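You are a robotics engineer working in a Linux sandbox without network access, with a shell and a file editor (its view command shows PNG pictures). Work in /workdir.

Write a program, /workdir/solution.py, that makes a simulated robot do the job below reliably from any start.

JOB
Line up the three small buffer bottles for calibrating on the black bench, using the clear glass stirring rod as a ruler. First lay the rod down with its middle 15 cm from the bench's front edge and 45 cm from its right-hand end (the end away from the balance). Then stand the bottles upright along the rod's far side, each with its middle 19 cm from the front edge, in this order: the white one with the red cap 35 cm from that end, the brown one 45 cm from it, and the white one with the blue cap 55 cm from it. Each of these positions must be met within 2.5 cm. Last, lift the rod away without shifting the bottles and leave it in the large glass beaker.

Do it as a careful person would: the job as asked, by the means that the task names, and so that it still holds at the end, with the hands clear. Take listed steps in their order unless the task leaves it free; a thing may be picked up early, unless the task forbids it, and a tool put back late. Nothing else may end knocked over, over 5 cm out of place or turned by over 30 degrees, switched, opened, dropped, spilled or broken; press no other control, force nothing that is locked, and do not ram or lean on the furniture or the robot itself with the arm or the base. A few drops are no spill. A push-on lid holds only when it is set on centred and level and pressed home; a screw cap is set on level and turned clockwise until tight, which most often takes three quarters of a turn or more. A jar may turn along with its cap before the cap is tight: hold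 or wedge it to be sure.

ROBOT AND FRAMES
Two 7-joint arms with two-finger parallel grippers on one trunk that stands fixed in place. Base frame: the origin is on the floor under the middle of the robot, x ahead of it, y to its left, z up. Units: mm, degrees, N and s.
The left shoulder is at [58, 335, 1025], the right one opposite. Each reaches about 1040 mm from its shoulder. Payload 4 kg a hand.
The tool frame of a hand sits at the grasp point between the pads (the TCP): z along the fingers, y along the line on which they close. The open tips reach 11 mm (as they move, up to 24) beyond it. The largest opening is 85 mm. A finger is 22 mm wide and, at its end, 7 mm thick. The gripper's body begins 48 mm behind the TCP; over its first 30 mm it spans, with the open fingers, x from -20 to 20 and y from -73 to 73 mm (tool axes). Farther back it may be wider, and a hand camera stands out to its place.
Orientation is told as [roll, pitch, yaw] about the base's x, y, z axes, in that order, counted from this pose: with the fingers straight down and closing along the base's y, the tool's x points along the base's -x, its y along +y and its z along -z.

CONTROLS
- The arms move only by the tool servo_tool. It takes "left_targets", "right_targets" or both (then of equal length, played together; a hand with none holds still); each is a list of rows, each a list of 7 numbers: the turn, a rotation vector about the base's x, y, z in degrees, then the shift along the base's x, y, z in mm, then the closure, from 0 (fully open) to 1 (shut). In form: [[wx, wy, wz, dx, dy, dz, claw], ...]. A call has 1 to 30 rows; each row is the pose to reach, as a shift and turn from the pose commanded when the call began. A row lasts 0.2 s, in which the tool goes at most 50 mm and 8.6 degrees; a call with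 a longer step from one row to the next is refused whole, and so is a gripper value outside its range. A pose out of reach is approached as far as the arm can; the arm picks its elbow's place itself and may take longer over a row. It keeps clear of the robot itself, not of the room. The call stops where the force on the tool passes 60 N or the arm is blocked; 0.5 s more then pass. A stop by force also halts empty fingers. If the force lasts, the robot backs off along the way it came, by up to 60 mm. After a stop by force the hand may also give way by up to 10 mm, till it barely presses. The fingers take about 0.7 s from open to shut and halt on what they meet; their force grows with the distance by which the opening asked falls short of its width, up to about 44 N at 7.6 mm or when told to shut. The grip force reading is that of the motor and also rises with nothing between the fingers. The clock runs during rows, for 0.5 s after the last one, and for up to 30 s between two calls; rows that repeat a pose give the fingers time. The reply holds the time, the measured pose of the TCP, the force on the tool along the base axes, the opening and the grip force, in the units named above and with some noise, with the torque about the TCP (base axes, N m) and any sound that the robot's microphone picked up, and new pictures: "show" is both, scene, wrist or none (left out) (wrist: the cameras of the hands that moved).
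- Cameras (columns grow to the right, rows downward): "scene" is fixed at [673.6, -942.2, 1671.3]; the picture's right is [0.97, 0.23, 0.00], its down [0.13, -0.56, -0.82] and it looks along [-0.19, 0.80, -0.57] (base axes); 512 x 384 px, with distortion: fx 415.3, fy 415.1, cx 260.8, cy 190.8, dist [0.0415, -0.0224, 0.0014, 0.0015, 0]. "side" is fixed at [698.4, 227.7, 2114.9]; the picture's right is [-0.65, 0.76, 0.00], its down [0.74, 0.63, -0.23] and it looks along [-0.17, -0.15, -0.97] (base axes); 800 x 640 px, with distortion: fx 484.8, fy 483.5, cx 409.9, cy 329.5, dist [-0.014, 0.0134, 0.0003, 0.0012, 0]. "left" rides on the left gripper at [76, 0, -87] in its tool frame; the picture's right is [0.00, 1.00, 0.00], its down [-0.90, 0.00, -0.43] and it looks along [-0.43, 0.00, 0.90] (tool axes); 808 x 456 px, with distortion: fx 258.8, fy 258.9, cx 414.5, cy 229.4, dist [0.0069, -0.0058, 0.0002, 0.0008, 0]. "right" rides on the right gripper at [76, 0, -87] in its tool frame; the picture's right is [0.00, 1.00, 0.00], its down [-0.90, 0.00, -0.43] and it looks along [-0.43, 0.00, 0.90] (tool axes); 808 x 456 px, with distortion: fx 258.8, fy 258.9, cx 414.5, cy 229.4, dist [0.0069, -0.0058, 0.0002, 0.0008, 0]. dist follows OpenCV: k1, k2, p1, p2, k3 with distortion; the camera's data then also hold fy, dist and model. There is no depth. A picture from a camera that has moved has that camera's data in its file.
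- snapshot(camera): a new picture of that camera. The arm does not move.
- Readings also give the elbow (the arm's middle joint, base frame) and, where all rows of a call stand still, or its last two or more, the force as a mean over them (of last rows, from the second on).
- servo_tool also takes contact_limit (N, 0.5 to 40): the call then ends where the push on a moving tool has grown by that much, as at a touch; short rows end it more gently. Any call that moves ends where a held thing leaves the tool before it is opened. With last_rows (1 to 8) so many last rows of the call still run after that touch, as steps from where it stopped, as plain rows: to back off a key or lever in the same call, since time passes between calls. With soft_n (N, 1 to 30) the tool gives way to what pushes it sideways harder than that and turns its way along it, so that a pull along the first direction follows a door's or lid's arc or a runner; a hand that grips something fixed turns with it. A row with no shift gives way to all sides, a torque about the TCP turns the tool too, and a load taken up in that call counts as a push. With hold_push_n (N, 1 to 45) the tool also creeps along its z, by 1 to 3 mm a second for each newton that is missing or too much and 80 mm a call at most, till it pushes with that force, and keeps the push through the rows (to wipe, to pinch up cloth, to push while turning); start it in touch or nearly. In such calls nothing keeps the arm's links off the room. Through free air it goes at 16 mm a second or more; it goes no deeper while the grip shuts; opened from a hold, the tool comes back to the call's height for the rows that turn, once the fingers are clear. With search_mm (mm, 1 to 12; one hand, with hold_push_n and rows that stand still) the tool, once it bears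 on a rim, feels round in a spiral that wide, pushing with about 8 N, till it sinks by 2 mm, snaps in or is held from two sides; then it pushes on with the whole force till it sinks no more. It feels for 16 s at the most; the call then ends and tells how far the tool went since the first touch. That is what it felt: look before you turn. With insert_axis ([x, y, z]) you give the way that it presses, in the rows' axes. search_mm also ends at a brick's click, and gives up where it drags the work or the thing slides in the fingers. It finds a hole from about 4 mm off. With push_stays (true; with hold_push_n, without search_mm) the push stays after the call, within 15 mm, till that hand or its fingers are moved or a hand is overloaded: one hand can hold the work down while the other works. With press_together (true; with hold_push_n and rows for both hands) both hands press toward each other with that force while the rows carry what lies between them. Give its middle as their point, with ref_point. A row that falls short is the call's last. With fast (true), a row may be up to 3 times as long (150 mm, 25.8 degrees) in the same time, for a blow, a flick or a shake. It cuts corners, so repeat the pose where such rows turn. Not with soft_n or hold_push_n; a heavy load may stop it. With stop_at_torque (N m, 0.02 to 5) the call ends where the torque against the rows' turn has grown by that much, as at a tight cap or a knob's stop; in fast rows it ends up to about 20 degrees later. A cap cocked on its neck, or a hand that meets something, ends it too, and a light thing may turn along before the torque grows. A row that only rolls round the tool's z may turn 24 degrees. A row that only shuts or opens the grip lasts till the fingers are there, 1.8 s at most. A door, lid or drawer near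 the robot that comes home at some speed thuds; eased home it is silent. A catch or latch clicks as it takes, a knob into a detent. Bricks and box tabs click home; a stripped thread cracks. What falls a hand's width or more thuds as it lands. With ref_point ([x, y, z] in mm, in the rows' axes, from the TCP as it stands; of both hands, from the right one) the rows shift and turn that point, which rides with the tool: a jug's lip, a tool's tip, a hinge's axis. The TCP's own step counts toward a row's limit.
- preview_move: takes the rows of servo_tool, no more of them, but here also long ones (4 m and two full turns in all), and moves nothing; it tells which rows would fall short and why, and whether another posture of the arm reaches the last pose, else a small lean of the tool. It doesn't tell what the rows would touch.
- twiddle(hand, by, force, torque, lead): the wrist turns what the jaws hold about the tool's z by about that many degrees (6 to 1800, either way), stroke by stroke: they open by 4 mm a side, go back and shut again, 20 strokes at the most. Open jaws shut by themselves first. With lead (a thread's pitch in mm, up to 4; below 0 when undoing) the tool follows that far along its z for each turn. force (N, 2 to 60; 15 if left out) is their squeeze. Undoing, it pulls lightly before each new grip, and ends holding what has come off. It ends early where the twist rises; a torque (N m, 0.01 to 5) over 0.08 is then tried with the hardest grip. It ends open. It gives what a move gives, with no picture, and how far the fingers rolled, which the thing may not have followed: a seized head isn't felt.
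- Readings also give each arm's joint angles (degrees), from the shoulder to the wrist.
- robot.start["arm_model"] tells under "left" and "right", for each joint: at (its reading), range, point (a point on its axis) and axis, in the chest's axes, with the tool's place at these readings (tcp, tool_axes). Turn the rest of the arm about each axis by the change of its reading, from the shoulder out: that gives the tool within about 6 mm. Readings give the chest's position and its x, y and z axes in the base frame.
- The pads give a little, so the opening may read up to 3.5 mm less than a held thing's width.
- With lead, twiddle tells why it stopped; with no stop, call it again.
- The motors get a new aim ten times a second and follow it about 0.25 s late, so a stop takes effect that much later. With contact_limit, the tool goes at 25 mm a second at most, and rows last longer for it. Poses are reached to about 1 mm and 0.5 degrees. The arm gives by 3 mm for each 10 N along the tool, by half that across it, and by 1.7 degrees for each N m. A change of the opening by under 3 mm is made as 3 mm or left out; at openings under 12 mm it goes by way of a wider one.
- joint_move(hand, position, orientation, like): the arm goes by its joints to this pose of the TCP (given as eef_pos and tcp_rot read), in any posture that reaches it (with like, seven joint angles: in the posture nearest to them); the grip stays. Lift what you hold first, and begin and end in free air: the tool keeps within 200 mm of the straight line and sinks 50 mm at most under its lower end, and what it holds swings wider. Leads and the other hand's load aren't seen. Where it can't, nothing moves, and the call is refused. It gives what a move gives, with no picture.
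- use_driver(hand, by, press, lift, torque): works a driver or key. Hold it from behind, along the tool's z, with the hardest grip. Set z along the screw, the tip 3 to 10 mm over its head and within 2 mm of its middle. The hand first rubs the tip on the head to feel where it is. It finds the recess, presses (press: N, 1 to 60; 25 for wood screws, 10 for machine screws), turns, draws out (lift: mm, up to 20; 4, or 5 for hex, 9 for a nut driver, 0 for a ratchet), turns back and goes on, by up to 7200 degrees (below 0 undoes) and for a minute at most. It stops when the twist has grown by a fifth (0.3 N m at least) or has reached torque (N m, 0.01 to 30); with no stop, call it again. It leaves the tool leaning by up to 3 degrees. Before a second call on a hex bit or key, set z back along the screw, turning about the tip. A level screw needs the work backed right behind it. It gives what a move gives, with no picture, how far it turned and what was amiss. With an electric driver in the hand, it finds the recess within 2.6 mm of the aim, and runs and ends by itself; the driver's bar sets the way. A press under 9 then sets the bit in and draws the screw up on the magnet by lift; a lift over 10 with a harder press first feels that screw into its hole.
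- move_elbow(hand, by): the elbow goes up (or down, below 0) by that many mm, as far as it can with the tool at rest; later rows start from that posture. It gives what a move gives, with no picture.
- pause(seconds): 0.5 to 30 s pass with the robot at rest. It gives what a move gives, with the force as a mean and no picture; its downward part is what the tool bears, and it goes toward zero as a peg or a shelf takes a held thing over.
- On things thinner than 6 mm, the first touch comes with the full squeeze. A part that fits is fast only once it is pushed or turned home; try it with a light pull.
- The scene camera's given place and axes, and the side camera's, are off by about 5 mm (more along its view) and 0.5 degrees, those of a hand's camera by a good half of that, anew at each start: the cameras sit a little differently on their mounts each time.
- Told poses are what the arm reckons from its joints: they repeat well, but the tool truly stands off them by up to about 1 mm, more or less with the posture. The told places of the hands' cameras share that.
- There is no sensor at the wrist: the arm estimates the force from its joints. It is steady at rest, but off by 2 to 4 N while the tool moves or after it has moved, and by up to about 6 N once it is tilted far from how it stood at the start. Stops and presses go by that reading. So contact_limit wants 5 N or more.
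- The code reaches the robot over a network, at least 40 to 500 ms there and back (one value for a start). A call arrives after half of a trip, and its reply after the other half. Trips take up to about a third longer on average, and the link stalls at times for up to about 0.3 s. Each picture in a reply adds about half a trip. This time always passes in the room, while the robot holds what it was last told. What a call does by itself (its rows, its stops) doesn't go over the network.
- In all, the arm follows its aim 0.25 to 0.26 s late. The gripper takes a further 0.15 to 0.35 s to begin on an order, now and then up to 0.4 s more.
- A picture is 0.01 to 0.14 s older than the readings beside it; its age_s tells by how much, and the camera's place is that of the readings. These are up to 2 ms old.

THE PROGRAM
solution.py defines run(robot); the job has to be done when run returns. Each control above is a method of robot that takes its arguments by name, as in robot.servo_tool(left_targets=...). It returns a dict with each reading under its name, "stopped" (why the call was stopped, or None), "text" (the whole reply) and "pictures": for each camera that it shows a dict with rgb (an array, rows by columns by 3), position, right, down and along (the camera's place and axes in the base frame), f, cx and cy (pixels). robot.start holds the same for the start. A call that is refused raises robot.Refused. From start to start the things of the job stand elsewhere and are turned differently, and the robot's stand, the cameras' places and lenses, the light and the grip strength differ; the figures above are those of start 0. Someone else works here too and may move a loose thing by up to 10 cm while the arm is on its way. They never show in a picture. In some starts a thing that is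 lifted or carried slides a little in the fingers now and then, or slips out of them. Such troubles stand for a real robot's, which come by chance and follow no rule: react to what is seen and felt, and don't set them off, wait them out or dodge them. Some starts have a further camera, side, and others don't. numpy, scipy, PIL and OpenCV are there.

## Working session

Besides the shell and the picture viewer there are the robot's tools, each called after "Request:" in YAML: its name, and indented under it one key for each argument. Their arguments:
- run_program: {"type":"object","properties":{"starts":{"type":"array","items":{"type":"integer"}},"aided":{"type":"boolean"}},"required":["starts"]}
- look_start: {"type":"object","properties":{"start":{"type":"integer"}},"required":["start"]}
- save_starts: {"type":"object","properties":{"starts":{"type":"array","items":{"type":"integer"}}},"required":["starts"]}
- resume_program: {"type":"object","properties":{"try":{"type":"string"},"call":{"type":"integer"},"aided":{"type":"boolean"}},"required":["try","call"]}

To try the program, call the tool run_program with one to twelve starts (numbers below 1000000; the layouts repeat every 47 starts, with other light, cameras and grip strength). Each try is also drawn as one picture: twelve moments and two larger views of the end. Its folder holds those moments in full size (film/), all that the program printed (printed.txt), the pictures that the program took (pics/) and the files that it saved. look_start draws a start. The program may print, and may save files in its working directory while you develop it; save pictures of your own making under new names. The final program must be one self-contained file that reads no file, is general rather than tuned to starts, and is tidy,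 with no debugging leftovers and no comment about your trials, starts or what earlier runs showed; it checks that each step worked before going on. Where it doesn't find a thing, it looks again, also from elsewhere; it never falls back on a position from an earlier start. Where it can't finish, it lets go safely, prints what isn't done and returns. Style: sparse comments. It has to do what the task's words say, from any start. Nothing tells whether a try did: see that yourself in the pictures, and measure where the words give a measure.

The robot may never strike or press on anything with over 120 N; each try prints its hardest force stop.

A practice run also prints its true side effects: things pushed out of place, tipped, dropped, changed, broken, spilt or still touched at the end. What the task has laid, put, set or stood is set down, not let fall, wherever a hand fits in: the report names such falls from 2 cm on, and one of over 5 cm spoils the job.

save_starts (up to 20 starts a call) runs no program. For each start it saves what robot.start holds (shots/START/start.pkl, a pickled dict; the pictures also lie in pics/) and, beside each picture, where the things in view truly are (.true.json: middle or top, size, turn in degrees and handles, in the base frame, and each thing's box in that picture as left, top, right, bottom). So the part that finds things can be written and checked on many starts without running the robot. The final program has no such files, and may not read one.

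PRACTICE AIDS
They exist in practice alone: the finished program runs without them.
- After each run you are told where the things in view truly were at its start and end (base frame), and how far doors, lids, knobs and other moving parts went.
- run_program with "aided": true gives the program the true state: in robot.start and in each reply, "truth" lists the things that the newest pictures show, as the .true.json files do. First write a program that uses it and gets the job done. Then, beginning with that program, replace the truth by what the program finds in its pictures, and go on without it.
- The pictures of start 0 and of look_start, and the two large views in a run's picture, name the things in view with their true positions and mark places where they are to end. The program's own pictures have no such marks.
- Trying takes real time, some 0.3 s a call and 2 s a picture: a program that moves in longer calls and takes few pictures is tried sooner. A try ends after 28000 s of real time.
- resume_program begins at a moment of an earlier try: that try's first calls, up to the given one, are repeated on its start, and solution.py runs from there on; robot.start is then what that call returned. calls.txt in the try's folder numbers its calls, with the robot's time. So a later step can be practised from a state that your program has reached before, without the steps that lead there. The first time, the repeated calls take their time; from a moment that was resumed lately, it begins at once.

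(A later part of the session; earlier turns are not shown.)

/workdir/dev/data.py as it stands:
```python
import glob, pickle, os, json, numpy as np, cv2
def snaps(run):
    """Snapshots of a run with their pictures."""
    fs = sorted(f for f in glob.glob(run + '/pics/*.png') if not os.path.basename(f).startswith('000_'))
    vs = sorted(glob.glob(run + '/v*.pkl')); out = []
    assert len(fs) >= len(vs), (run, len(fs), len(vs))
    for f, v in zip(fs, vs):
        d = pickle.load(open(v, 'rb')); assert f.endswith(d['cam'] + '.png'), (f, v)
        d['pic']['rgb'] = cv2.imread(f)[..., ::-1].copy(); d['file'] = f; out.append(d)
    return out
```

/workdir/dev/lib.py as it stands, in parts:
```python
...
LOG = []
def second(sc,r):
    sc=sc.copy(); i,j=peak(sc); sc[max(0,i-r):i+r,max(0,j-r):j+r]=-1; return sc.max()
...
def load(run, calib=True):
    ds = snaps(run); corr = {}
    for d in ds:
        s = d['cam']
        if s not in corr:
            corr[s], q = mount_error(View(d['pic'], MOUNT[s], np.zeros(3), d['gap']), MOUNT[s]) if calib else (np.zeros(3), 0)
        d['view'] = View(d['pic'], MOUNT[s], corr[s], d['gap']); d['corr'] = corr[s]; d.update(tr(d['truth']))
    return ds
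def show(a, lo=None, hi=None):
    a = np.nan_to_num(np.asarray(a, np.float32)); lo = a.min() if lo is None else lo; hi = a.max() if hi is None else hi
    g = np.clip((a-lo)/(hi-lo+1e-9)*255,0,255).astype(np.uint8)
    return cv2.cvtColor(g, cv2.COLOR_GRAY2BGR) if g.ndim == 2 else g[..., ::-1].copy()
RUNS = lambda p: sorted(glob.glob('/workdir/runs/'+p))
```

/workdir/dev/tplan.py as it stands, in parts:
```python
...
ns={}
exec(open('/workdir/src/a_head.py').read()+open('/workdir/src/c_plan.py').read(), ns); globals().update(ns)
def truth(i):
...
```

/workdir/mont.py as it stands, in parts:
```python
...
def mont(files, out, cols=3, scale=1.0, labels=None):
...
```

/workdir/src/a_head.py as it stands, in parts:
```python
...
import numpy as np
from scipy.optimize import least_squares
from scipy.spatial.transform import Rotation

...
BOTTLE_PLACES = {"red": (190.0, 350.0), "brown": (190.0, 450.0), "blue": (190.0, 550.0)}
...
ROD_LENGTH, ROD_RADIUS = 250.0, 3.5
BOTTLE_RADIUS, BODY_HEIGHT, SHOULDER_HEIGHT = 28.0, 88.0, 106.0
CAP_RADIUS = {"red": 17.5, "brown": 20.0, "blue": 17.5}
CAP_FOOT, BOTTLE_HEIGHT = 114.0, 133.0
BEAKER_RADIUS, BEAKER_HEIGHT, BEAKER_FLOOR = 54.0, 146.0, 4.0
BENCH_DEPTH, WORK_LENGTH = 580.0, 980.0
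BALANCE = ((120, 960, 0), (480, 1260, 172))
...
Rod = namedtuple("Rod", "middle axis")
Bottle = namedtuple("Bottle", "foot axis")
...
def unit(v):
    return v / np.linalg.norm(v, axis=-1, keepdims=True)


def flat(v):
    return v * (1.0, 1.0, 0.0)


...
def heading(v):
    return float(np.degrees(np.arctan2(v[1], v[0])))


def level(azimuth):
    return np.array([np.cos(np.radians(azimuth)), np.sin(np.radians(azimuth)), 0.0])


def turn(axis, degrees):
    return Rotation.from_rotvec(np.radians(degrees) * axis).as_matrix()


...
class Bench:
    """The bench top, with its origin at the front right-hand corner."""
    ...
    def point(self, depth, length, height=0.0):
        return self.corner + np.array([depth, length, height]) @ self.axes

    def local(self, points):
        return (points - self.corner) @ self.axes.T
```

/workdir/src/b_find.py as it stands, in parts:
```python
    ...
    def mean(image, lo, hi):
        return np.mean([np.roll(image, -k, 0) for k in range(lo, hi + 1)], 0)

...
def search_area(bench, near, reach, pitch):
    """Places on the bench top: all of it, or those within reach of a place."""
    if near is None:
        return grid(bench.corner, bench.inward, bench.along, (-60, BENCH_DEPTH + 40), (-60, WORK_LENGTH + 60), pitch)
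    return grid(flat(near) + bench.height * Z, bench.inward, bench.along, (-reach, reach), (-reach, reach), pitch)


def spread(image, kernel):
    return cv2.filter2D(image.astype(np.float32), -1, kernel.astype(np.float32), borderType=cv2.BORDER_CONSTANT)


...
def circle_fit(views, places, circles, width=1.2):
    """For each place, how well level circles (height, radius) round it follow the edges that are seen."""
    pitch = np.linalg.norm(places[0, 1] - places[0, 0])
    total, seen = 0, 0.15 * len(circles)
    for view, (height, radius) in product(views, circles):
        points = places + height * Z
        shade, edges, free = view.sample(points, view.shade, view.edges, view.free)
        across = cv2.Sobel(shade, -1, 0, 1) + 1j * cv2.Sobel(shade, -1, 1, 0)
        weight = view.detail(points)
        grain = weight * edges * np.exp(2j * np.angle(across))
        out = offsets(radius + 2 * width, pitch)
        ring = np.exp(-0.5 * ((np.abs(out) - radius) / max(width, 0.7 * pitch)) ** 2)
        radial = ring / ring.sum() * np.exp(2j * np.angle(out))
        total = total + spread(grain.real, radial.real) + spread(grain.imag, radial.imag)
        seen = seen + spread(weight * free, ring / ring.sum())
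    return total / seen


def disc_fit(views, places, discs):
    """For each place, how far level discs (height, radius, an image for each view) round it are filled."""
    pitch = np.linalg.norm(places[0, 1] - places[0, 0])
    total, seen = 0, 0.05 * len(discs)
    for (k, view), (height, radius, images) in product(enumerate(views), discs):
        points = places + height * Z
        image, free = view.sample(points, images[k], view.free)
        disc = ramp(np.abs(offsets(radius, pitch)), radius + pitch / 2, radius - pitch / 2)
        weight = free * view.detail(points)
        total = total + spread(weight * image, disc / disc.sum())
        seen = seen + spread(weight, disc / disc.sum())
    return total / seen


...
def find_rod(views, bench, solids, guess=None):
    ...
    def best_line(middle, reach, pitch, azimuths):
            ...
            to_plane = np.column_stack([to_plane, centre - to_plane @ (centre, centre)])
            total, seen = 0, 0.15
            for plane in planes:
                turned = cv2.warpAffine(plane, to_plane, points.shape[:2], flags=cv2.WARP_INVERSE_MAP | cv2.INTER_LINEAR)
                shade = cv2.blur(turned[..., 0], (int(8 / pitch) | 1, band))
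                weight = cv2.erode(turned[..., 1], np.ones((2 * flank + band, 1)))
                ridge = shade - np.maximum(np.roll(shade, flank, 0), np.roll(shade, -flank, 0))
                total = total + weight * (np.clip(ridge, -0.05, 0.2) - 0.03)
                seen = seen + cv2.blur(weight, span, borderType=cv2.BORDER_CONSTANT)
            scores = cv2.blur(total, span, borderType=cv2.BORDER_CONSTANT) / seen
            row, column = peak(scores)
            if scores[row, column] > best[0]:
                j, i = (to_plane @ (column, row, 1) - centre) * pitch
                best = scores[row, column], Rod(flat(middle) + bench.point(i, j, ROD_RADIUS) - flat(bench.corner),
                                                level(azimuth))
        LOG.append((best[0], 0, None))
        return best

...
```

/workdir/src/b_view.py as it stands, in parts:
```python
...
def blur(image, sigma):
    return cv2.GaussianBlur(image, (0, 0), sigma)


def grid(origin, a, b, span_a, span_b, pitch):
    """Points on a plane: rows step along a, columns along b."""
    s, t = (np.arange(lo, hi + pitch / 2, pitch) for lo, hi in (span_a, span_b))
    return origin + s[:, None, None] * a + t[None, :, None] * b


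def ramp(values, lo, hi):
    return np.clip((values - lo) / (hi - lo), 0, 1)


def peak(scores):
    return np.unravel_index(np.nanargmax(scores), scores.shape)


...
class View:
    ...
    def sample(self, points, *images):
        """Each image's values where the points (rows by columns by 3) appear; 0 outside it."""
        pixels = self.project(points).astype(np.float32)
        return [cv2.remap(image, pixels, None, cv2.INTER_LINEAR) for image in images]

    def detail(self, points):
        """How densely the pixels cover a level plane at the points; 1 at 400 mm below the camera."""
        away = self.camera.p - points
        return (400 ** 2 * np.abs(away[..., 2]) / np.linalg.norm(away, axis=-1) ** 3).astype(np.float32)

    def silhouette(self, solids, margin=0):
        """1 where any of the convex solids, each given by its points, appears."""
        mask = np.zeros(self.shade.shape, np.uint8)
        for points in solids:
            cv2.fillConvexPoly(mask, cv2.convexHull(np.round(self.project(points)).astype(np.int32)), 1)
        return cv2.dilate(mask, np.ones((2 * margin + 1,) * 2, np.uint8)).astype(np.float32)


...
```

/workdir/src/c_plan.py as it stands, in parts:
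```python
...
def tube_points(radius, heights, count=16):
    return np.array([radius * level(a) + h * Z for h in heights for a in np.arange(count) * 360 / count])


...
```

```bash
cd /workdir && python3 - <<'EOF'
s=open('src/b_view.py').read()
s=s.replace('''1 at 400 mm below the camera."""''','''1 within 400 mm below the camera."""''').replace("return (400 ** 2 * np.abs(away[..., 2]) / np.linalg.norm(away, axis=-1) ** 3).astype(np.float32)","return np.minimum(400 ** 2 * np.abs(away[..., 2]) / np.linalg.norm(away, axis=-1) ** 3, 1).astype(np.float32)")
open('src/b_view.py','w').write(s)
s=open('src/b_find.py').read()
s=s.replace("total, seen = 0, 0.15 * len(circles)","total = seen = 0").replace('''ring / ring.sum())
    return total / seen''','''ring / ring.sum())
    return total / np.maximum(seen, 0.8 * len(circles))''')
s=s.replace("total, seen = 0, 0.05 * len(discs)","total = seen = 0").replace('''disc / disc.sum())
    return total / seen''','''disc / disc.sum())
    return total / np.maximum(seen, 0.4 * len(discs))''')
s=s.replace("total, seen = 0, 0.15\n","total = 0\n").replace("                seen = seen + cv2.blur(weight, span, borderType=cv2.BORDER_CONSTANT)\n","").replace("borderType=cv2.BORDER_CONSTANT) / seen","borderType=cv2.BORDER_CONSTANT)")
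open('src/b_find.py','w').write(s)
EOF
python3 /tmp/t8.py; cat > /tmp/t9.py <<'EOF'
import sys; sys.path.insert(0,'/workdir/dev')
from lib import *
ims=[]
for r in RUNS('011_start[3457]'):
    ds=load(r)
    ims+= [show(d['view'].rgb**.6,0,255**.6)[:400,150:680] for d in [[d for d in ds if '_rebot' in d['who']][1], [d for d in ds if '_rebeak' in d['who']][0], ds[-2]]]
mont(ims,'/workdir/view/a.png',cols=3)
EOF
python3 /tmp/t9.py
```

```text
start47 blue 1.27/0.95 brown 1.10/0.48 rod [ 1.5 -1.5] -0.2d 0.138 0.149 1.1s false 0.003 0.000 nobeaker 0.023 0.020
start48 blue 1.40/0.85 brown 1.12/0.49 rod [1.5 0. ] 0.5d 0.141 0.145 1.1s false 0.002 0.000 nobeaker 0.004 0.005
start49 blue 1.38/0.80 brown 1.21/0.52 rod [3. 1.] 0.5d 0.148 0.148 1.2s false 0.003 0.002 nobeaker 0.028 0.028
start50 blue 1.28/0.83 brown 1.15/0.48 rod [0.5 0. ] -0.2d 0.103 0.146 1.1s false 0.003 0.001 nobeaker 0.016 0.019
start51 blue 1.35/0.97 brown 1.06/0.59 rod [2.  4.5] 0.2d 0.138 0.143 1.2s false 0.005 0.006 nobeaker 0.005 0.007
start52 blue 1.40/0.97 brown 1.17/0.49 rod [1.5 0. ] 0.0d 0.129 0.130 0.8s false 0.004 0.002 nobeaker 0.023 0.032
start53 blue 1.37/0.98 brown 1.09/0.55 rod [-0.5  1.5] 0.0d 0.120 0.120 1.1s false 0.005 0.002 nobeaker 0.015 0.018
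start54 blue 1.41/0.97 brown 1.17/0.57 rod [ 0.5 -1.5] 0.2d 0.131 0.131 1.1s false 0.002 0.008 nobeaker 0.010 0.010
start55 blue 1.43/0.83 brown 1.13/0.49 rod [ 1.  -0.5] -0.2d 0.161 0.163 1.1s false 0.003 0.000 nobeaker 0.019 0.025
start56 blue 1.34/0.97 brown 1.02/0.56 rod [ 2.5 -2.5] -0.5d 0.115 0.154 1.2s false 0.004 0.001 nobeaker 0.011 0.013
start57 blue 1.39/0.93 brown 1.13/0.56 rod [2. 1.] 0.0d 0.118 0.148 1.0s false 0.004 0.000 nobeaker 0.017 0.020
start58 blue 1.31/0.94 brown 1.09/0.55 rod [2. 0.] 0.0d 0.101 0.133 1.1s false 0.004 0.001 nobeaker 0.009 0.010
_start0 | rod [ 0.  -2.5] -0.2d 0.15 | red [2.1 0.6] 0.98 0.65 | brown None 0.55 0.34 | blue [2.2 1.2] 0.94 0.54 | rod [-0.5  2.5] -0.2d 0.13 | beaker [1.5 0. ] 0.26/0.20
start13 | rod [ 1. -3.] 0.5d 0.12 | rod [ 0.5 -3.1] 1.0d 0.10 | red [3.4 0.6] 0.99 0.52 | brown [2.8 0.6] 0.70 0.32 | blue [3.4 0. ] 0.96 0.53 | rod [-0.9  1.5] -0.5d 0.17 | rod [-1.5  2.5] -0.2d 0.17 | beaker [3. 3.] 0.30/0.16
_start1 | rod [-0.  -4.1] 1.0d 0.12 | red [1.5 1.9] 0.98 0.71 | brown [0.2 1.9] 0.62 0.37 | blue [2.7 0.6] 0.95 0.65 | rod [ 0.5 -0.5] -0.5d 0.14 | beaker [1.5 3. ] 0.35/0.15
start13 | rod [ 1. -3.] 0.5d 0.12 | red [3.4 0.6] 0.99 0.52 | brown [2.8 0.6] 0.71 0.31 | blue [4. 0.] 0.96 0.53 | rod [-1. -0.] 0.5d 0.17 | beaker [3. 3.] 0.29/0.19
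_start2 | rod [ -1. -13.] 0.0d 0.12 | red [1.5 1.2] 0.97 0.69 | brown [-0.4  1.2] 0.65 0.29 | blue [1.5 0. ] 0.94 0.54 | rod [ 0. -2.] 0.0d 0.16 | beaker [1.5 1.5] 0.28/0.14
_start3 | rod [ 0.5 -0.5] -0.5d 0.11 | red [2.1 0.6] 0.97 0.67 | brown [0.3 0.6] 0.65 0.35 | blue [1.5 1.2] 0.84 0.48 | rod [ 1.5 -0.5] -0.2d 0.16 | beaker [0. 3.] 0.25/0.12
_start4 | rod [-1. -2.] 0.0d 0.15 | red [1.5 1.3] 0.98 0.69 | brown None 0.56 0.32 | blue [2.1 0. ] 0.96 0.63 | rod [-3. -2.] 0.0d 0.13 | beaker [-1.5  3. ] 0.30/0.15
_start5 | rod [-1.5 -1. ] 0.2d 0.16 | red [0.9 1.2] 0.97 0.79 | brown None 0.55 0.40 | blue [ 0.3 -1.9] 0.83 0.60 | rod [-1. -3.] 0.5d 0.13 | beaker [-4.5  0. ] 0.30/0.23
_start6 | rod [ -1. -76.] 0.0d 0.08 | red [2.7 1.3] 0.97 0.76 | brown [2.1 1.3] 0.64 0.33 | blue [ 1.5 -0.6] 0.93 0.57 | rod [2. 2.] 0.2d 0.15 | beaker [1.5 3. ] 0.32/0.13
_start7 | rod [ -0.8 -50. ] 0.2d 0.10 | rod [ 0.5 -1. ] 0.2d 0.17 | red [2.1 0.6] 0.97 0.70 | brown None 0.56 0.36 | blue [2.1 0.6] 0.94 0.62 | rod [ 0.5 -0.5] 0.5d 0.12 | beaker [0.  1.5] 0.33/0.16
```

View /workdir/view/a.png

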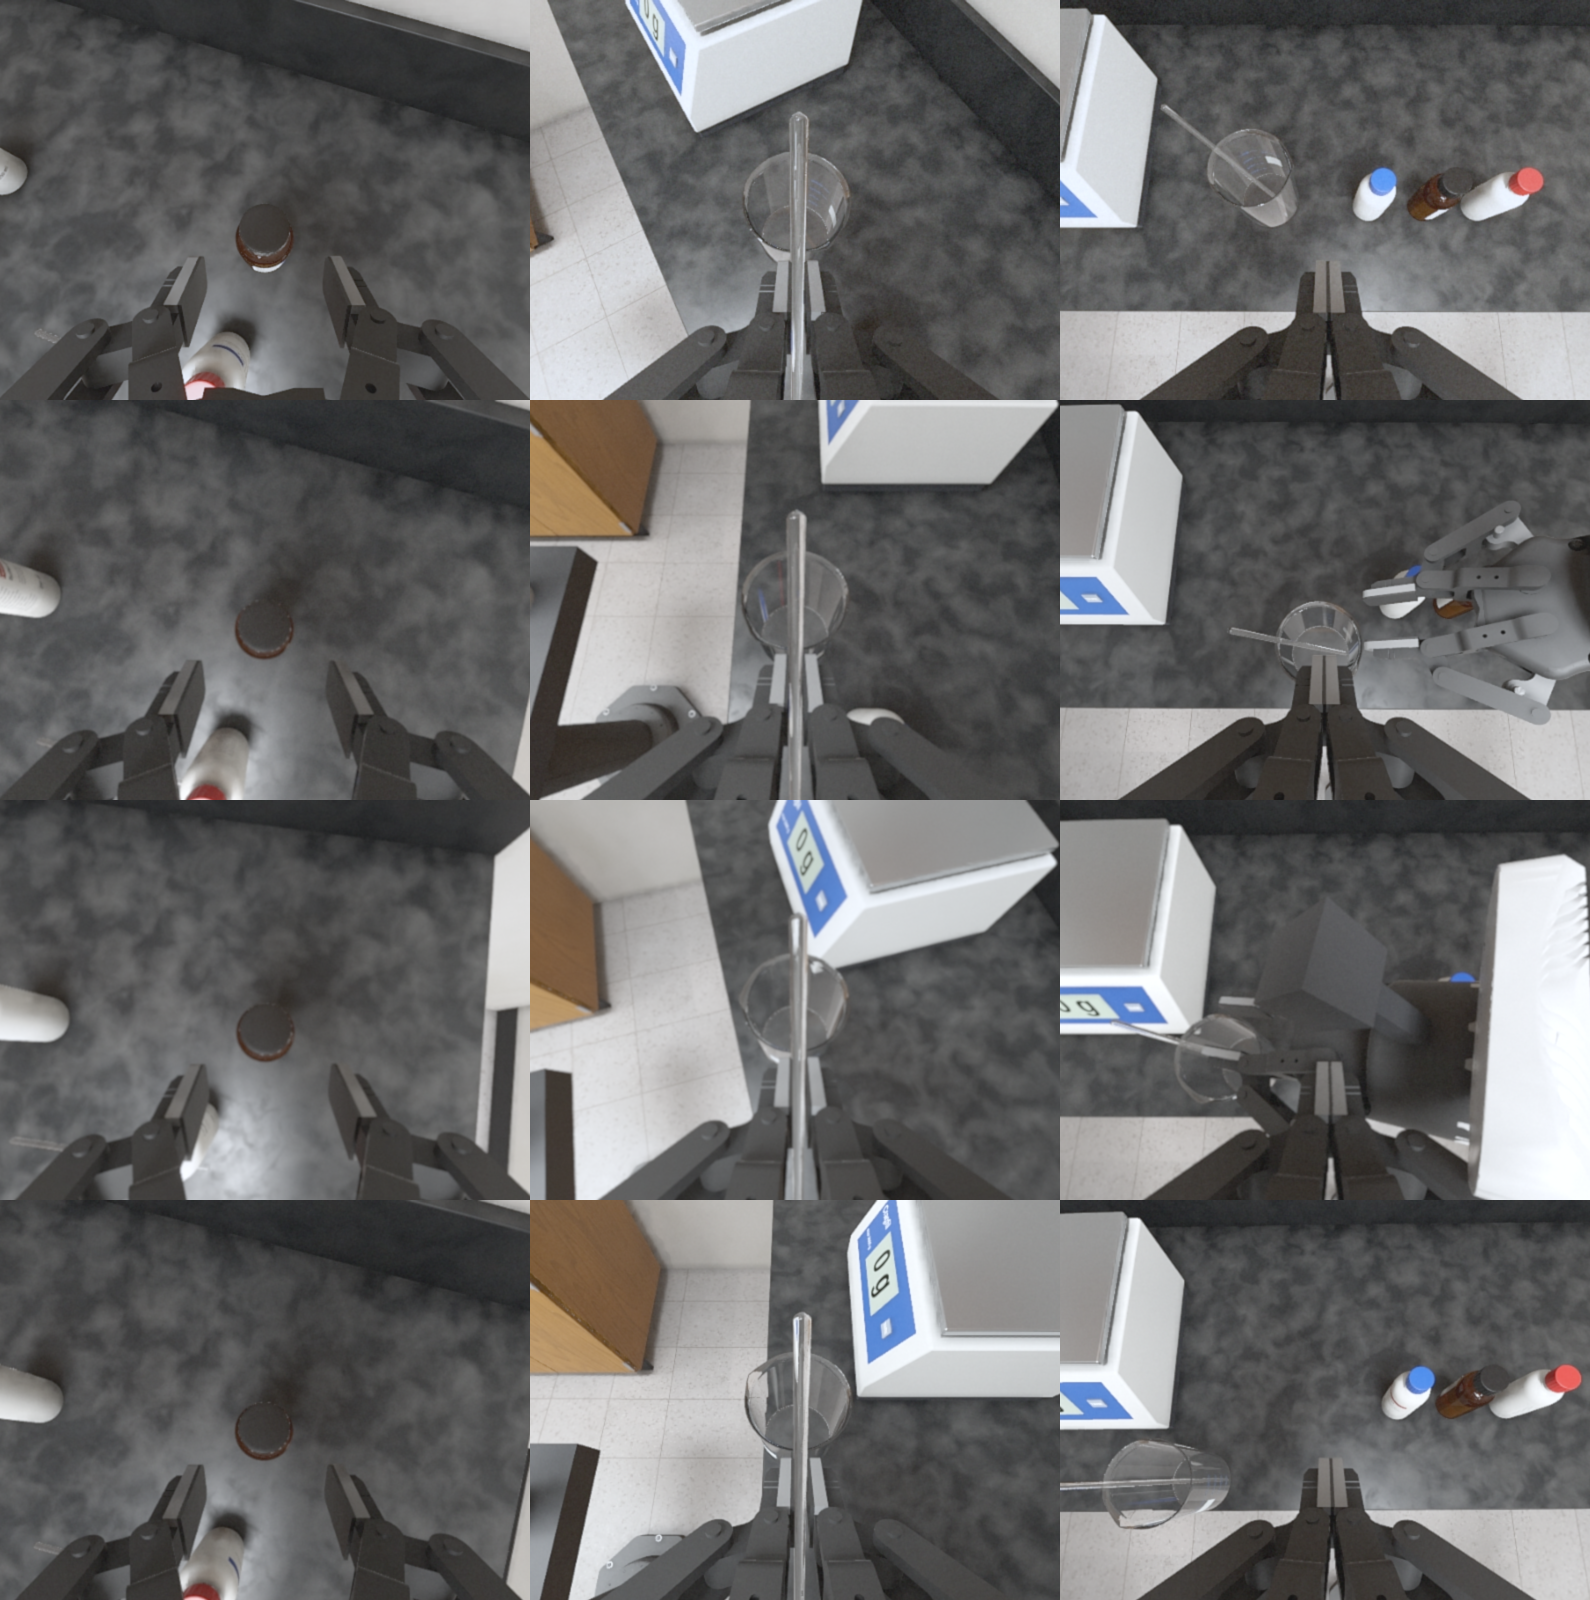

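```bash
cd /workdir && cat > /tmp/t10.py <<'EOF'
import sys; sys.path.insert(0,'/workdir/dev')
from lib import *
np.set_printoptions(precision=2,suppress=True,linewidth=200)
sets=[]
for r in RUNS('01[012]_*'):
    ds=load(r); sets.append(([d['view'] for d in ds[:2]],ds[1]))
    sets+=[([d['view']],d) for d in ds if '_rebeak' in d['who']]
def sc(c,w): return np.mean([circle_fit(v,search_area(d['bench'],d['beaker'],70,1.5),[c],w)[42:52,42:52].max() for v,d in sets])
for h in (142,146,150): print('rim',h,np.array([sc((h,r),1.2) for r in (51,52,53,54,55,56,57)]))
for h in (0,4,8): print('base',h,np.array([sc((h,r),1.2) for r in (46,47,48,49,50,51,52,53,54)]))
sets=[]
for r in RUNS('01[12]_*'):
    ds=load(r); sets+=[([d['view']],d) for d in ds[1:2]]
    sets+=[([d['view']],d) for d in ds if '_rebot' in d['who']][:2]
def sb(n,c): return np.mean([circle_fit(v,search_area(d['bench'],d['bottles'][n].foot,40,.6),[c],.6)[59:75,59:75].max() for v,d in sets])
for n in ('red','brown'):
    for h in (114,129,133): print(n,h,np.array([sb(n,(h,r)) for r in (16,17,18,19,20,21)]))
EOF
python3 /tmp/t10.py
```

```text
rim 142 [0.35 0.37 0.38 0.4  0.43 0.44 0.42]
rim 146 [0.36 0.37 0.39 0.42 0.44 0.42 0.37]
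rim 150 [0.37 0.38 0.41 0.44 0.43 0.38 0.32]
base 0 [0.22 0.23 0.25 0.27 0.3  0.31 0.3  0.29 0.26]
base 4 [0.23 0.24 0.26 0.29 0.31 0.31 0.3  0.28 0.26]
base 8 [0.22 0.24 0.27 0.29 0.3  0.3  0.28 0.27 0.24]
red 114 [0.38 0.41 0.44 0.42 0.39 0.37]
red 129 [0.47 0.55 0.54 0.51 0.45 0.44]
red 133 [0.51 0.56 0.55 0.51 0.44 0.41]
brown 114 [0.19 0.2  0.2  0.21 0.23 0.25]
brown 129 [0.26 0.3  0.36 0.43 0.47 0.41]
brown 133 [0.28 0.33 0.42 0.47 0.48 0.41]
```

```bash
cd /workdir && cat > src/b_find.py <<'EOF'


# ---------------------------------------------------------------- finding things

def find_bench_height(views):
    """The height at which two views of the mottled top agree, or None."""
    heights, scores = np.arange(650.0, 1000.0, 3.0), []
    for height in heights:
        patch = grid(height * Z, X, Y, (600, 920), (-160, 160), 3.0)
        shades = [view.sample(patch, view.shade)[0] for view in views]
        a, b = (np.clip(blur(shade, 1) - blur(shade, 6), -0.1, 0.1) for shade in shades)
        scores.append(cv2.matchTemplate(a, b[3:-3], cv2.TM_CCOEFF_NORMED).max())
    LOG.append(("height", max(scores)))  #DEV
    return heights[np.argmax(scores)] if max(scores) > 0.3 else None


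def edge_points(view, height, inward, across, span, extent):
    """Where the light floor gives way to the dark top, going inward."""
    points = grid(height * Z, inward, across, span, extent, 1.5)
    light, free = view.sample(points, np.exp(view.shade), view.free)

    def mean(image, lo, hi):
        return np.mean([np.roll(image, -k, 0) for k in range(lo, hi + 1)], 0)

    step = mean(light, -2, -1) - mean(light, 1, 2)
    darker = mean(light, -4, -2) > 1.5 * np.maximum(mean(light, 2, 4), mean(light, 20, 45))
    step *= darker & (mean(free, -4, 4) > 0.99)
    step[:4] = step[-45:] = 0
    rows, columns = step.argmax(0), np.arange(step.shape[1])
    return points[rows, columns][step[rows, columns] > 0]


def fit_edge(points, inward, across):
    """A point on the straight edge that most of the points lie on and its inward normal, or None."""
    best = points[:0]
    for angle in np.arange(-15, 15.1, 0.5):
        depths = points @ turn(Z, angle) @ inward
        best = max([best, *points[None, :][:0], *(points[np.abs(depths - d) < 3] for d in depths[::20])], key=len)
    if len(best) < 60:
        return None
    slope = np.polyfit(best @ across, best @ inward, 1)[0]
    return best.mean(0), unit(inward - slope * across)


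def find_bench(views, height):
    """The bench from its front edge and its right-hand end, or None."""
    fronts = [edge_points(view, height, X, Y, (400, 800), view.camera.p[1] + np.array([-330, 330])) for view in views]
    ends = [edge_points(view, height, Y, X, (-750, -150), (450, 950)) for view in views if view.camera.p[1] < 0]
    front, end = fit_edge(np.vstack(fronts), X, Y), fit_edge(np.vstack(ends), Y, X)
    if front is None or end is None:
        return None
    (on_front, inward), on_end = front, end[0]
    return Bench(on_end - ((on_end - on_front) @ inward) * inward, inward)


def search_area(bench, pitch, near=None, reach=0.0):
    """Places on the bench top: all of the working part, or those within reach of a place."""
    if near is None:
        return grid(bench.corner, bench.inward, bench.along, (-60, BENCH_DEPTH + 40), (-60, WORK_LENGTH + 60), pitch)
    return grid(flat(near) + bench.height * Z, bench.inward, bench.along, (-reach, reach), (-reach, reach), pitch)


def spread(image, kernel):
    return cv2.filter2D(image.astype(np.float32), -1, kernel.astype(np.float32), borderType=cv2.BORDER_CONSTANT)


def offsets(radius, pitch):
    ticks = np.arange(-int(radius / pitch) - 3, int(radius / pitch) + 4) * pitch
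    return ticks[:, None] + 1j * ticks


def circle_fit(views, places, circles, width=1.2):
    """For each place, how well level circles (height, radius) round it follow the edges that are seen."""
    pitch = np.linalg.norm(places[0, 1] - places[0, 0])
    total = seen = 0
    for view, (height, radius) in product(views, circles):
        points = places + height * Z
        shade, edges, free = view.sample(points, view.shade, view.edges, view.free)
        weight = view.detail(points)
        grain = weight * edges * np.exp(2j * np.arctan2(cv2.Sobel(shade, -1, 1, 0), cv2.Sobel(shade, -1, 0, 1)))
        out = offsets(radius + 2 * width, pitch)
        ring = np.exp(-0.5 * ((np.abs(out) - radius) / max(width, 0.7 * pitch)) ** 2)
        radial = ring / ring.sum() * np.exp(2j * np.angle(out))
        total = total + spread(grain.real, radial.real) + spread(grain.imag, radial.imag)
        seen = seen + spread(weight * free, ring / ring.sum())
    return total / np.maximum(seen, 0.8 * len(circles))


def disc_fit(views, places, discs):
    """For each place, how far level discs (height, radius, an image for each view) round it are filled."""
    pitch = np.linalg.norm(places[0, 1] - places[0, 0])
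    total = seen = 0
    for (k, view), (height, radius, images) in product(enumerate(views), discs):
        points = places + height * Z
        image, free = view.sample(points, images[k], view.free)
        disc = ramp(np.abs(offsets(radius, pitch)), radius + pitch / 2, radius - pitch / 2)
        weight = free * view.detail(points)
        total = total + spread(weight * image, disc / disc.sum())
        seen = seen + spread(weight, disc / disc.sum())
    return np.maximum(total, 0) / np.maximum(seen, 0.4 * len(discs))


def lightness(view, bench):
    """Each pixel's log brightness over that of the bare bench."""
    shade, free = view.sample(search_area(bench, 10.0)[8:-8, 8:-8], view.shade, view.free)
    return view.shade - np.float32(np.percentile(shade[free > 0.9], 40))


def bottle_colours(view, bench, name):
    """How much each pixel looks like the bottle's cap, its shoulder and its body."""
    light = lightness(view, bench)
    red, blue = (np.log(view.rgb[..., k] / view.rgb[..., 1]) for k in (0, 2))
    white = ramp(light, 0.65, 1.0)
    if name == "brown":
        brown = ramp(red, 0.12, 0.35) * ramp(blue, -0.06, -0.18) * ramp(light, 0.7, 0.3)
        black = ramp(light, 0.1, -0.35)
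        glass = np.maximum(brown, 0.5 * black)
        return black * (1 - 0.5 * brown), glass, np.maximum(glass, 0.8 * white)
    caps = {"red": ramp(red, 0.55, 0.95) * ramp(blue, -0.45, -0.3) * ramp(light, -0.3, 0.1),
            "blue": ramp(blue - red, 0.7, 1.3)}
    body = np.maximum.reduce([white, *caps.values()])
    return caps[name], body, body


def find_bottle(views, bench, name, near=None):
    """The bottle where it stands, anywhere or close to near; or None."""
    cap, shoulder, body = zip(*(bottle_colours(view, bench, name) for view in views))
    top = [(BOTTLE_HEIGHT, CAP_RADIUS[name]), (CAP_FOOT, CAP_RADIUS[name])]
    parts = ([(*disc, cap) for disc in top],
             [(BODY_HEIGHT, BOTTLE_RADIUS - 2, shoulder)],
             [(height, BOTTLE_RADIUS - 2, body) for height in (4, 45)])
    for pitch in (2.5, 0.6) if near is None else (0.6,):
        places = search_area(bench, pitch, near, 50)
        filled = np.prod([disc_fit(views, places, discs) for discs in parts], 0) ** (1 / 3)
        outline = circle_fit(views, places, [top[0], *top, (BODY_HEIGHT, BOTTLE_RADIUS)])
        best = peak((filled + outline) * ~bench.under_balance(places))
        near = places[best]
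    LOG.append((name, filled[best], outline[best]))  #DEV
    return Bottle(near, Z) if filled[best] > (0.4 if name == "brown" else 0.7) and outline[best] > 0.17 else None


def find_beaker(views, bench, near=None):
    """The middle of the beaker's foot, anywhere or within a hand's length of near; or None."""
    places = search_area(bench, 1.5, near, 180)
    scores = (2 * circle_fit(views, places, [(BEAKER_HEIGHT, BEAKER_RADIUS + 1)], 1.4)
              + circle_fit(views, places, [(BEAKER_FLOOR, BEAKER_RADIUS - 3)], 1.4)) / 3
    LOG.append(("beaker", scores.max(), second(scores, 20)))  #DEV
    return places[peak(scores)] if scores.max() > 0.22 else None


def ridge(middle, one_side, other_side):
    """How much a strip looks like the rod, which is a little lighter than what lies beside it."""
    return np.clip(middle - np.maximum(one_side, other_side), -0.05, 0.2) - 0.03


def find_lying_rod(views, bench, solids, guess=None):
    """The rod where it lies, anywhere or about as guessed; or None. The solids may hide it."""
    clear = [view.free * (1 - view.silhouette(solids, 2)) for view in views]
    lights = [lightness(view, bench) for view in views]

    def best_line(middle, reach, pitch, azimuths, pull=0.0):
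        points = search_area(bench, pitch, middle, reach) + ROD_RADIUS * Z
        depth, length, _ = np.moveaxis(bench.local(points), -1, 0)
        on_top = (depth > 2) & (depth < BENCH_DEPTH) & (length > 2)
        band, flank, centre = 2 * int(2.5 / pitch) + 1, round(6.5 / pitch), (len(points) - 1) / 2
        planes = []
        for view, light, mask in zip(views, lights, clear):
            light, free = view.sample(points, light, mask)
            unglared = ramp(blur(light, 8 / pitch), 1.1, 0.6)
            planes.append(np.dstack([light, (free > 0.99) * on_top * unglared * view.detail(points)]))
        away = pull * np.linalg.norm(flat(points - middle), axis=-1)
        best = -np.inf, None
        for azimuth in azimuths:
            warp = cv2.getRotationMatrix2D((centre, centre), azimuth - heading(bench.along), 1.0)
            total = 0
            for plane in planes:
                turned = cv2.warpAffine(plane, warp, away.shape, flags=cv2.WARP_INVERSE_MAP | cv2.INTER_LINEAR)
                light = cv2.blur(turned[..., 0], (int(8 / pitch) | 1, band))
                weight = cv2.erode(turned[..., 1], np.ones((2 * flank + band, 1)))
                total = total + weight * ridge(light, np.roll(light, flank, 0), np.roll(light, -flank, 0))
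            scores = cv2.blur(total, (int(ROD_LENGTH / pitch) | 1, 1), borderType=cv2.BORDER_CONSTANT) - away
            row, column = peak(scores)
            if scores[row, column] > best[0]:
                along, inward = (warp @ (column, row, 1) - centre) * pitch
                place = points.mean((0, 1)) + inward * bench.inward + along * bench.along
                best = scores[row, column], Rod(place, level(azimuth))
        return best

    if guess is None:
        guess = best_line(bench.point(BENCH_DEPTH / 2, WORK_LENGTH / 2), 570, 2.0, np.arange(0, 180, 2))[1]
    score, rod = best_line(guess.middle, 160, 0.5, heading(guess.axis) + np.arange(-3, 3.1, 0.25), pull=1e-4)
    LOG.append(("rod", score))  #DEV
    return rod if score > 0.035 else None


def rod_stands_in(views, beaker):
    """Whether a rod is seen leaning in the beaker and standing out of it."""
    ways = np.array(list(product(range(0, 360, 3), range(-48, 49, 4))), float)
    feet = beaker + (BEAKER_RADIUS - 8) * level(ways[:, 0]) + (BEAKER_FLOOR + ROD_RADIUS) * Z
    rests = beaker - (BEAKER_RADIUS - 4) * level(ways.sum(1)) + BEAKER_HEIGHT * Z
    axes = unit(rests - feet)[:, None]
    points = feet[:, None] + np.linspace(0.45, 0.98, 40)[:, None] * ROD_LENGTH * axes
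    best = 0.0
    for view in views:
        side = unit(np.cross(axes, points - view.camera.p))
        strips = [view.sample(points + off * side, view.shade, view.free) for off in (-1.5, 1.5, -7, 7)]
        (a, b, left, right), free = [s[0] for s in strips], np.min([s[1] for s in strips], 0)
        best = max(best, (free * ridge((a + b) / 2, left, right)).mean(1).max())
    LOG.append(("stands", best))  #DEV
    return best > 0.06


def solids(bench, bottles, beaker):
    """The outlines of the balance, the bottles and the beaker."""
    found = [np.array([bench.point(*corner) for corner in product(*zip(*BALANCE))])]
    for bottle in bottles.values():
        found.append(bottle.foot + np.vstack([tube_points(BOTTLE_RADIUS + 2, (0, BODY_HEIGHT + 8)),
                                              tube_points(21, (BOTTLE_HEIGHT,))]))
    if beaker is not None:
        found.append(beaker + tube_points(BEAKER_RADIUS + 5, (0, BEAKER_HEIGHT)))
    return found
EOF
python3 - <<'EOF'
s=open('/workdir/src/b_find.py').read()
s=s.replace("max([best, *points[None, :][:0], *(points","max([best, *(points")
open('/workdir/src/b_find.py','w').write(s)
s=open('/workdir/src/a_head.py').read()
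s=s.replace("    return np.array([np.cos(np.radians(azimuth)), np.sin(np.radians(azimuth)), 0.0])","    angle = np.radians(azimuth)\n    return np.stack([np.cos(angle), np.sin(angle), 0 * angle], -1)")
s=s.replace('''        return (points - self.corner) @ self.axes.T
''','''        return (points - self.corner) @ self.axes.T

    def under_balance(self, points):
        local = self.local(points)[..., :2]
        return ((local > np.subtract(BALANCE[0][:2], 15)) & (local < BALANCE[1][:2])).all(-1)
''')
s=s.replace("from scipy.optimize import least_squares\n","")
open('/workdir/src/a_head.py','w').write(s)
EOF
cat > /tmp/t8.py <<'EOF'
import sys; sys.path.insert(0,'/workdir/dev')
from lib import *
def rerr(rod,T): return 'NONE' if rod is None else f'{(rod.middle-T.middle)[:2]} {(heading(rod.axis)-heading(T.axis)+90)%180-90:.1f}d'
def L(): 
    s=' '.join('/'.join(f'{x:.2f}' for x in l[1:]) for l in LOG); LOG.clear(); return s
for r in RUNS('012_*'):
    ds=load(r); vs=[d['view'] for d in ds[:2]]; t=time.time(); d=ds[1]; b=d['bench']; s=r[-7:]; LOG.clear()
    find_bench_height(vs); s+=f' {L()} {(find_bench(vs,835.).point(190,450)-b.point(190,450))[:2]}'
    for n in BOTTLE_PLACES: bo=find_bottle(vs,b,n); s+=f' | {bo and (bo.foot-d["bottles"][n].foot)[:2]} {L()}'
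    p=find_beaker(vs,b); s+=f' | {p if p is None else (p-d["beaker"])[:2]} {L()}'
    rod=find_lying_rod(vs,b,solids(b,d['bottles'],d['beaker'])); s+=f' | rod {rerr(rod,d["rod"])} {L()}'
    rod_stands_in(vs,d['beaker']); print(s,'| in',L(),f'{time.time()-t:.1f}s')
for r in RUNS('01[01]_*'):
    s=r[-7:]; names=iter(BOTTLE_PLACES); ds=load(r)
    for d in ds:
        v=[d['view']]; b=d['bench']; LOG.clear(); off=np.array([4.,-5,0])
        if '_rerod' in d['who']:
            rod=find_lying_rod(v,b,solids(b,d['bottles'],d['beaker']),Rod(d['rod'].middle+off,turn(Z,2)@d['rod'].axis)); s+=f' | rod {rerr(rod,d["rod"])} {L()}'
        if '_rebot' in d['who']:
            n=next(names); T=d['bottles'][n].foot; bo=find_bottle(v,b,n,T+off); s+=f' | {bo and (bo.foot-T)[:2]} {L()}'
            if n=='brown': find_bottle(v,b,n,T+(75,0,0)); s+=f' ({L()})'
        if '_rebeak' in d['who']:
            p=find_beaker(v,b,d['beaker']+off); s+=f' | beaker {p if p is None else (p-d["beaker"])[:2]} {L()}'
    rod_stands_in([d['view'] for d in ds[-2:]],d['beaker']); print(s,'| in',L())
EOF
python3 /tmp/t8.py
```

```text
start47 0.68 [7.3 3.4] | [-1.7 -0.9] 0.95/0.47 | [-0.5 -2.3] 0.87/0.27 | [ 4.3 -1.3] 0.94/0.39 | [0.  2.5] 0.41/0.14 | rod [ 1.5 -1.5] -0.2d 0.15 | in 0.02 2.7s
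start48 0.79 [6.5 0.9] | [1.9 0.7] 0.96/0.48 | [0.1 0.9] 0.81/0.34 | [0.4 1.8] 0.97/0.51 | None 0.21/0.16 | rod [1. 0.] 0.2d 0.14 | in 0.15 2.6s
start49 0.74 [8.8 1. ] | [2.7 0.5] 0.96/0.56 | [2.9 0.4] 0.86/0.43 | [3.3 0.2] 0.96/0.52 | [3.5 0.5] 0.29/0.16 | rod [3. 1.] 0.5d 0.15 | in 0.03 2.6s
start50 0.73 [4.5 1.1] | [3.5 1.1] 0.93/0.41 | [2.9 1. ] 0.86/0.30 | [3.1 0.6] 0.90/0.47 | [2.  1.5] 0.44/0.14 | rod [0.5 0. ] -0.2d 0.15 | in 0.05 2.5s
start51 0.87 [9.5 6. ] | [0.8 1.8] 0.96/0.44 | [-3.9 -0.8] 0.84/0.26 | [0.8 3.1] 0.97/0.44 | [1.5 1.5] 0.34/0.14 | rod [2. 5.] 0.2d 0.14 | in 0.02 2.4s
start52 0.77 [ 6. -1.] | [ 1.8 -2.2] 0.96/0.49 | [ 1.8 -0.8] 0.82/0.43 | [2.4 0.4] 0.95/0.57 | [-1.5  1.5] 0.44/0.16 | rod [1.5 0. ] 0.0d 0.13 | in 0.02 2.4s
start53 0.61 [6.9 3. ] | [-1.8  0.4] 0.97/0.51 | [-2.9  0.3] 0.80/0.31 | [-1.1 -0.3] 0.96/0.45 | [ 1.5 -4. ] 0.40/0.15 | rod [-1.  2.] -0.2d 0.12 | in 0.02 2.5s
start54 0.85 [6.8 2.8] | [1.8 0.4] 0.96/0.54 | [0.3 0.7] 0.88/0.35 | [0.7 0.8] 0.97/0.51 | [-1.  -0.5] 0.40/0.15 | rod [ 0.5 -1.5] 0.2d 0.13 | in 0.03 2.4s
start55 0.68 [7.8 4.2] | [ 0.8 -0.2] 0.97/0.54 | [ 1.5 -0.5] 0.85/0.30 | [2.4 0.3] 0.97/0.55 | [ 2. -1.] 0.29/0.16 | rod [ 1.  -0.5] -0.2d 0.16 | in 0.14 2.3s
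start56 0.75 [9.2 1.9] | [-0.7 -4.2] 0.96/0.42 | [ 1.1 -3.9] 0.81/0.23 | [6.2 0.4] 0.96/0.42 | [4.5 1. ] 0.35/0.15 | rod [ 2.5 -2. ] -0.5d 0.15 | in 0.10 2.4s
start57 0.67 [6.8 3.2] | [2.3 2.4] 0.97/0.55 | [-0.8  2.4] 0.82/0.38 | [1.9 2.9] 0.95/0.53 | [2. 2.] 0.35/0.14 | rod [2. 1.] 0.0d 0.15 | in 0.07 2.3s
start58 0.74 [7.3 2. ] | [-0.2  0. ] 0.96/0.48 | [-2.8  0. ] 0.82/0.30 | [ 4.7 -0.2] 0.94/0.41 | [2. 4.] 0.36/0.15 | rod [2. 0.] 0.0d 0.13 | in 0.03 2.3s
_start0 | rod [ 0.5 -3. ] 0.0d 0.15 | [2.6 0.2] 0.98/0.65 | [1.4 0.8] 0.63/0.33 (0.63/0.10) | [2.  1.4] 0.94/0.56 | rod [-0.5  2.5] -0.2d 0.12 | beaker [ 1.  -0.5] 0.29/0.20 | in 0.15
start13 | rod [ 1.5 -3. ] 0.0d 0.12 | rod [ 0.5 -3.6] 1.0d 0.10 | [3.2 0.8] 0.99/0.56 | [3.2 0.8] 0.74/0.35 (0.59/0.03) | [3.2 0.2] 0.96/0.55 | rod [-0.9  1.5] -0.5d 0.17 | rod [-1.5  2.5] -0.2d 0.17 | beaker [2.5 2.5] 0.34/0.17 | in 0.14
_start1 | rod [-0.  -4.1] 1.0d 0.11 | [1.4 2. ] 0.98/0.71 | [0.2 2. ] 0.67/0.38 (0.60/0.02) | [2.6 0.8] 0.95/0.63 | rod [ 0.5 -0.5] -0.5d 0.14 | beaker [1.  2.5] 0.39/0.17 | in 0.10
start13 | rod [ 1. -3.] 0.2d 0.12 | [3.2 0.8] 0.99/0.57 | [3.2 0.2] 0.75/0.34 (0.59/0.04) | [3.2 0.2] 0.95/0.56 | rod [-1. -0.] 0.5d 0.17 | beaker [2.5 4. ] 0.34/0.20 | in 0.14
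_start2 | rod [ -1.  -11.5] 0.0d 0.12 | [1.4 0.8] 0.97/0.69 | [-0.4  0.8] 0.69/0.29 (0.62/0.02) | [2.  0.2] 0.94/0.54 | rod [ 0.  -2.5] 0.0d 0.16 | beaker [1. 1.] 0.33/0.16 | in 0.16
_start3 | rod [ 0.5 -1. ] -0.5d 0.10 | [2.  0.8] 0.97/0.68 | [0.2 0.2] 0.69/0.37 (0.62/0.03) | [1.4 0.8] 0.84/0.47 | rod [ 1.5 -1. ] -0.2d 0.16 | beaker [1. 4.] 0.29/0.13 | in 0.17
_start4 | rod [-1.  -2.5] 0.0d 0.14 | [1.4 1.4] 0.98/0.70 | [-1.   2.6] 0.63/0.31 (0.63/0.05) | [2.  0.2] 0.96/0.63 | rod [-2.5 -1.5] -0.2d 0.12 | beaker [-2.   2.5] 0.34/0.16 | in 0.15
_start5 | rod [-1.5 -1. ] 0.2d 0.15 | [0.8 0.8] 0.97/0.79 | [-1.  2.] 0.62/0.40 (0.63/0.06) | [ 0.2 -1.6] 0.83/0.59 | rod [-1. -3.] 0.5d 0.12 | beaker [-3.5  1. ] 0.34/0.25 | in 0.11
_start6 | rod [-1. -5.] 0.5d 0.08 | [2.6 1.4] 0.97/0.75 | [2.  1.4] 0.69/0.35 (0.63/0.02) | [ 1.4 -0.4] 0.93/0.55 | rod [2. 2.] 0.2d 0.15 | beaker [2.5 2.5] 0.37/0.14 | in 0.15
_start7 | rod [-1. -5.] 0.0d 0.10 | rod [ 0.5 -1. ] 0.2d 0.17 | [2.6 0.8] 0.97/0.70 | [0.8 2. ] 0.63/0.36 (0.63/0.07) | [2.  0.2] 0.94/0.60 | rod [ 0.5 -0.5] 0.5d 0.12 | beaker [-0.5  2.5] 0.37/0.18 | in 0.17
```

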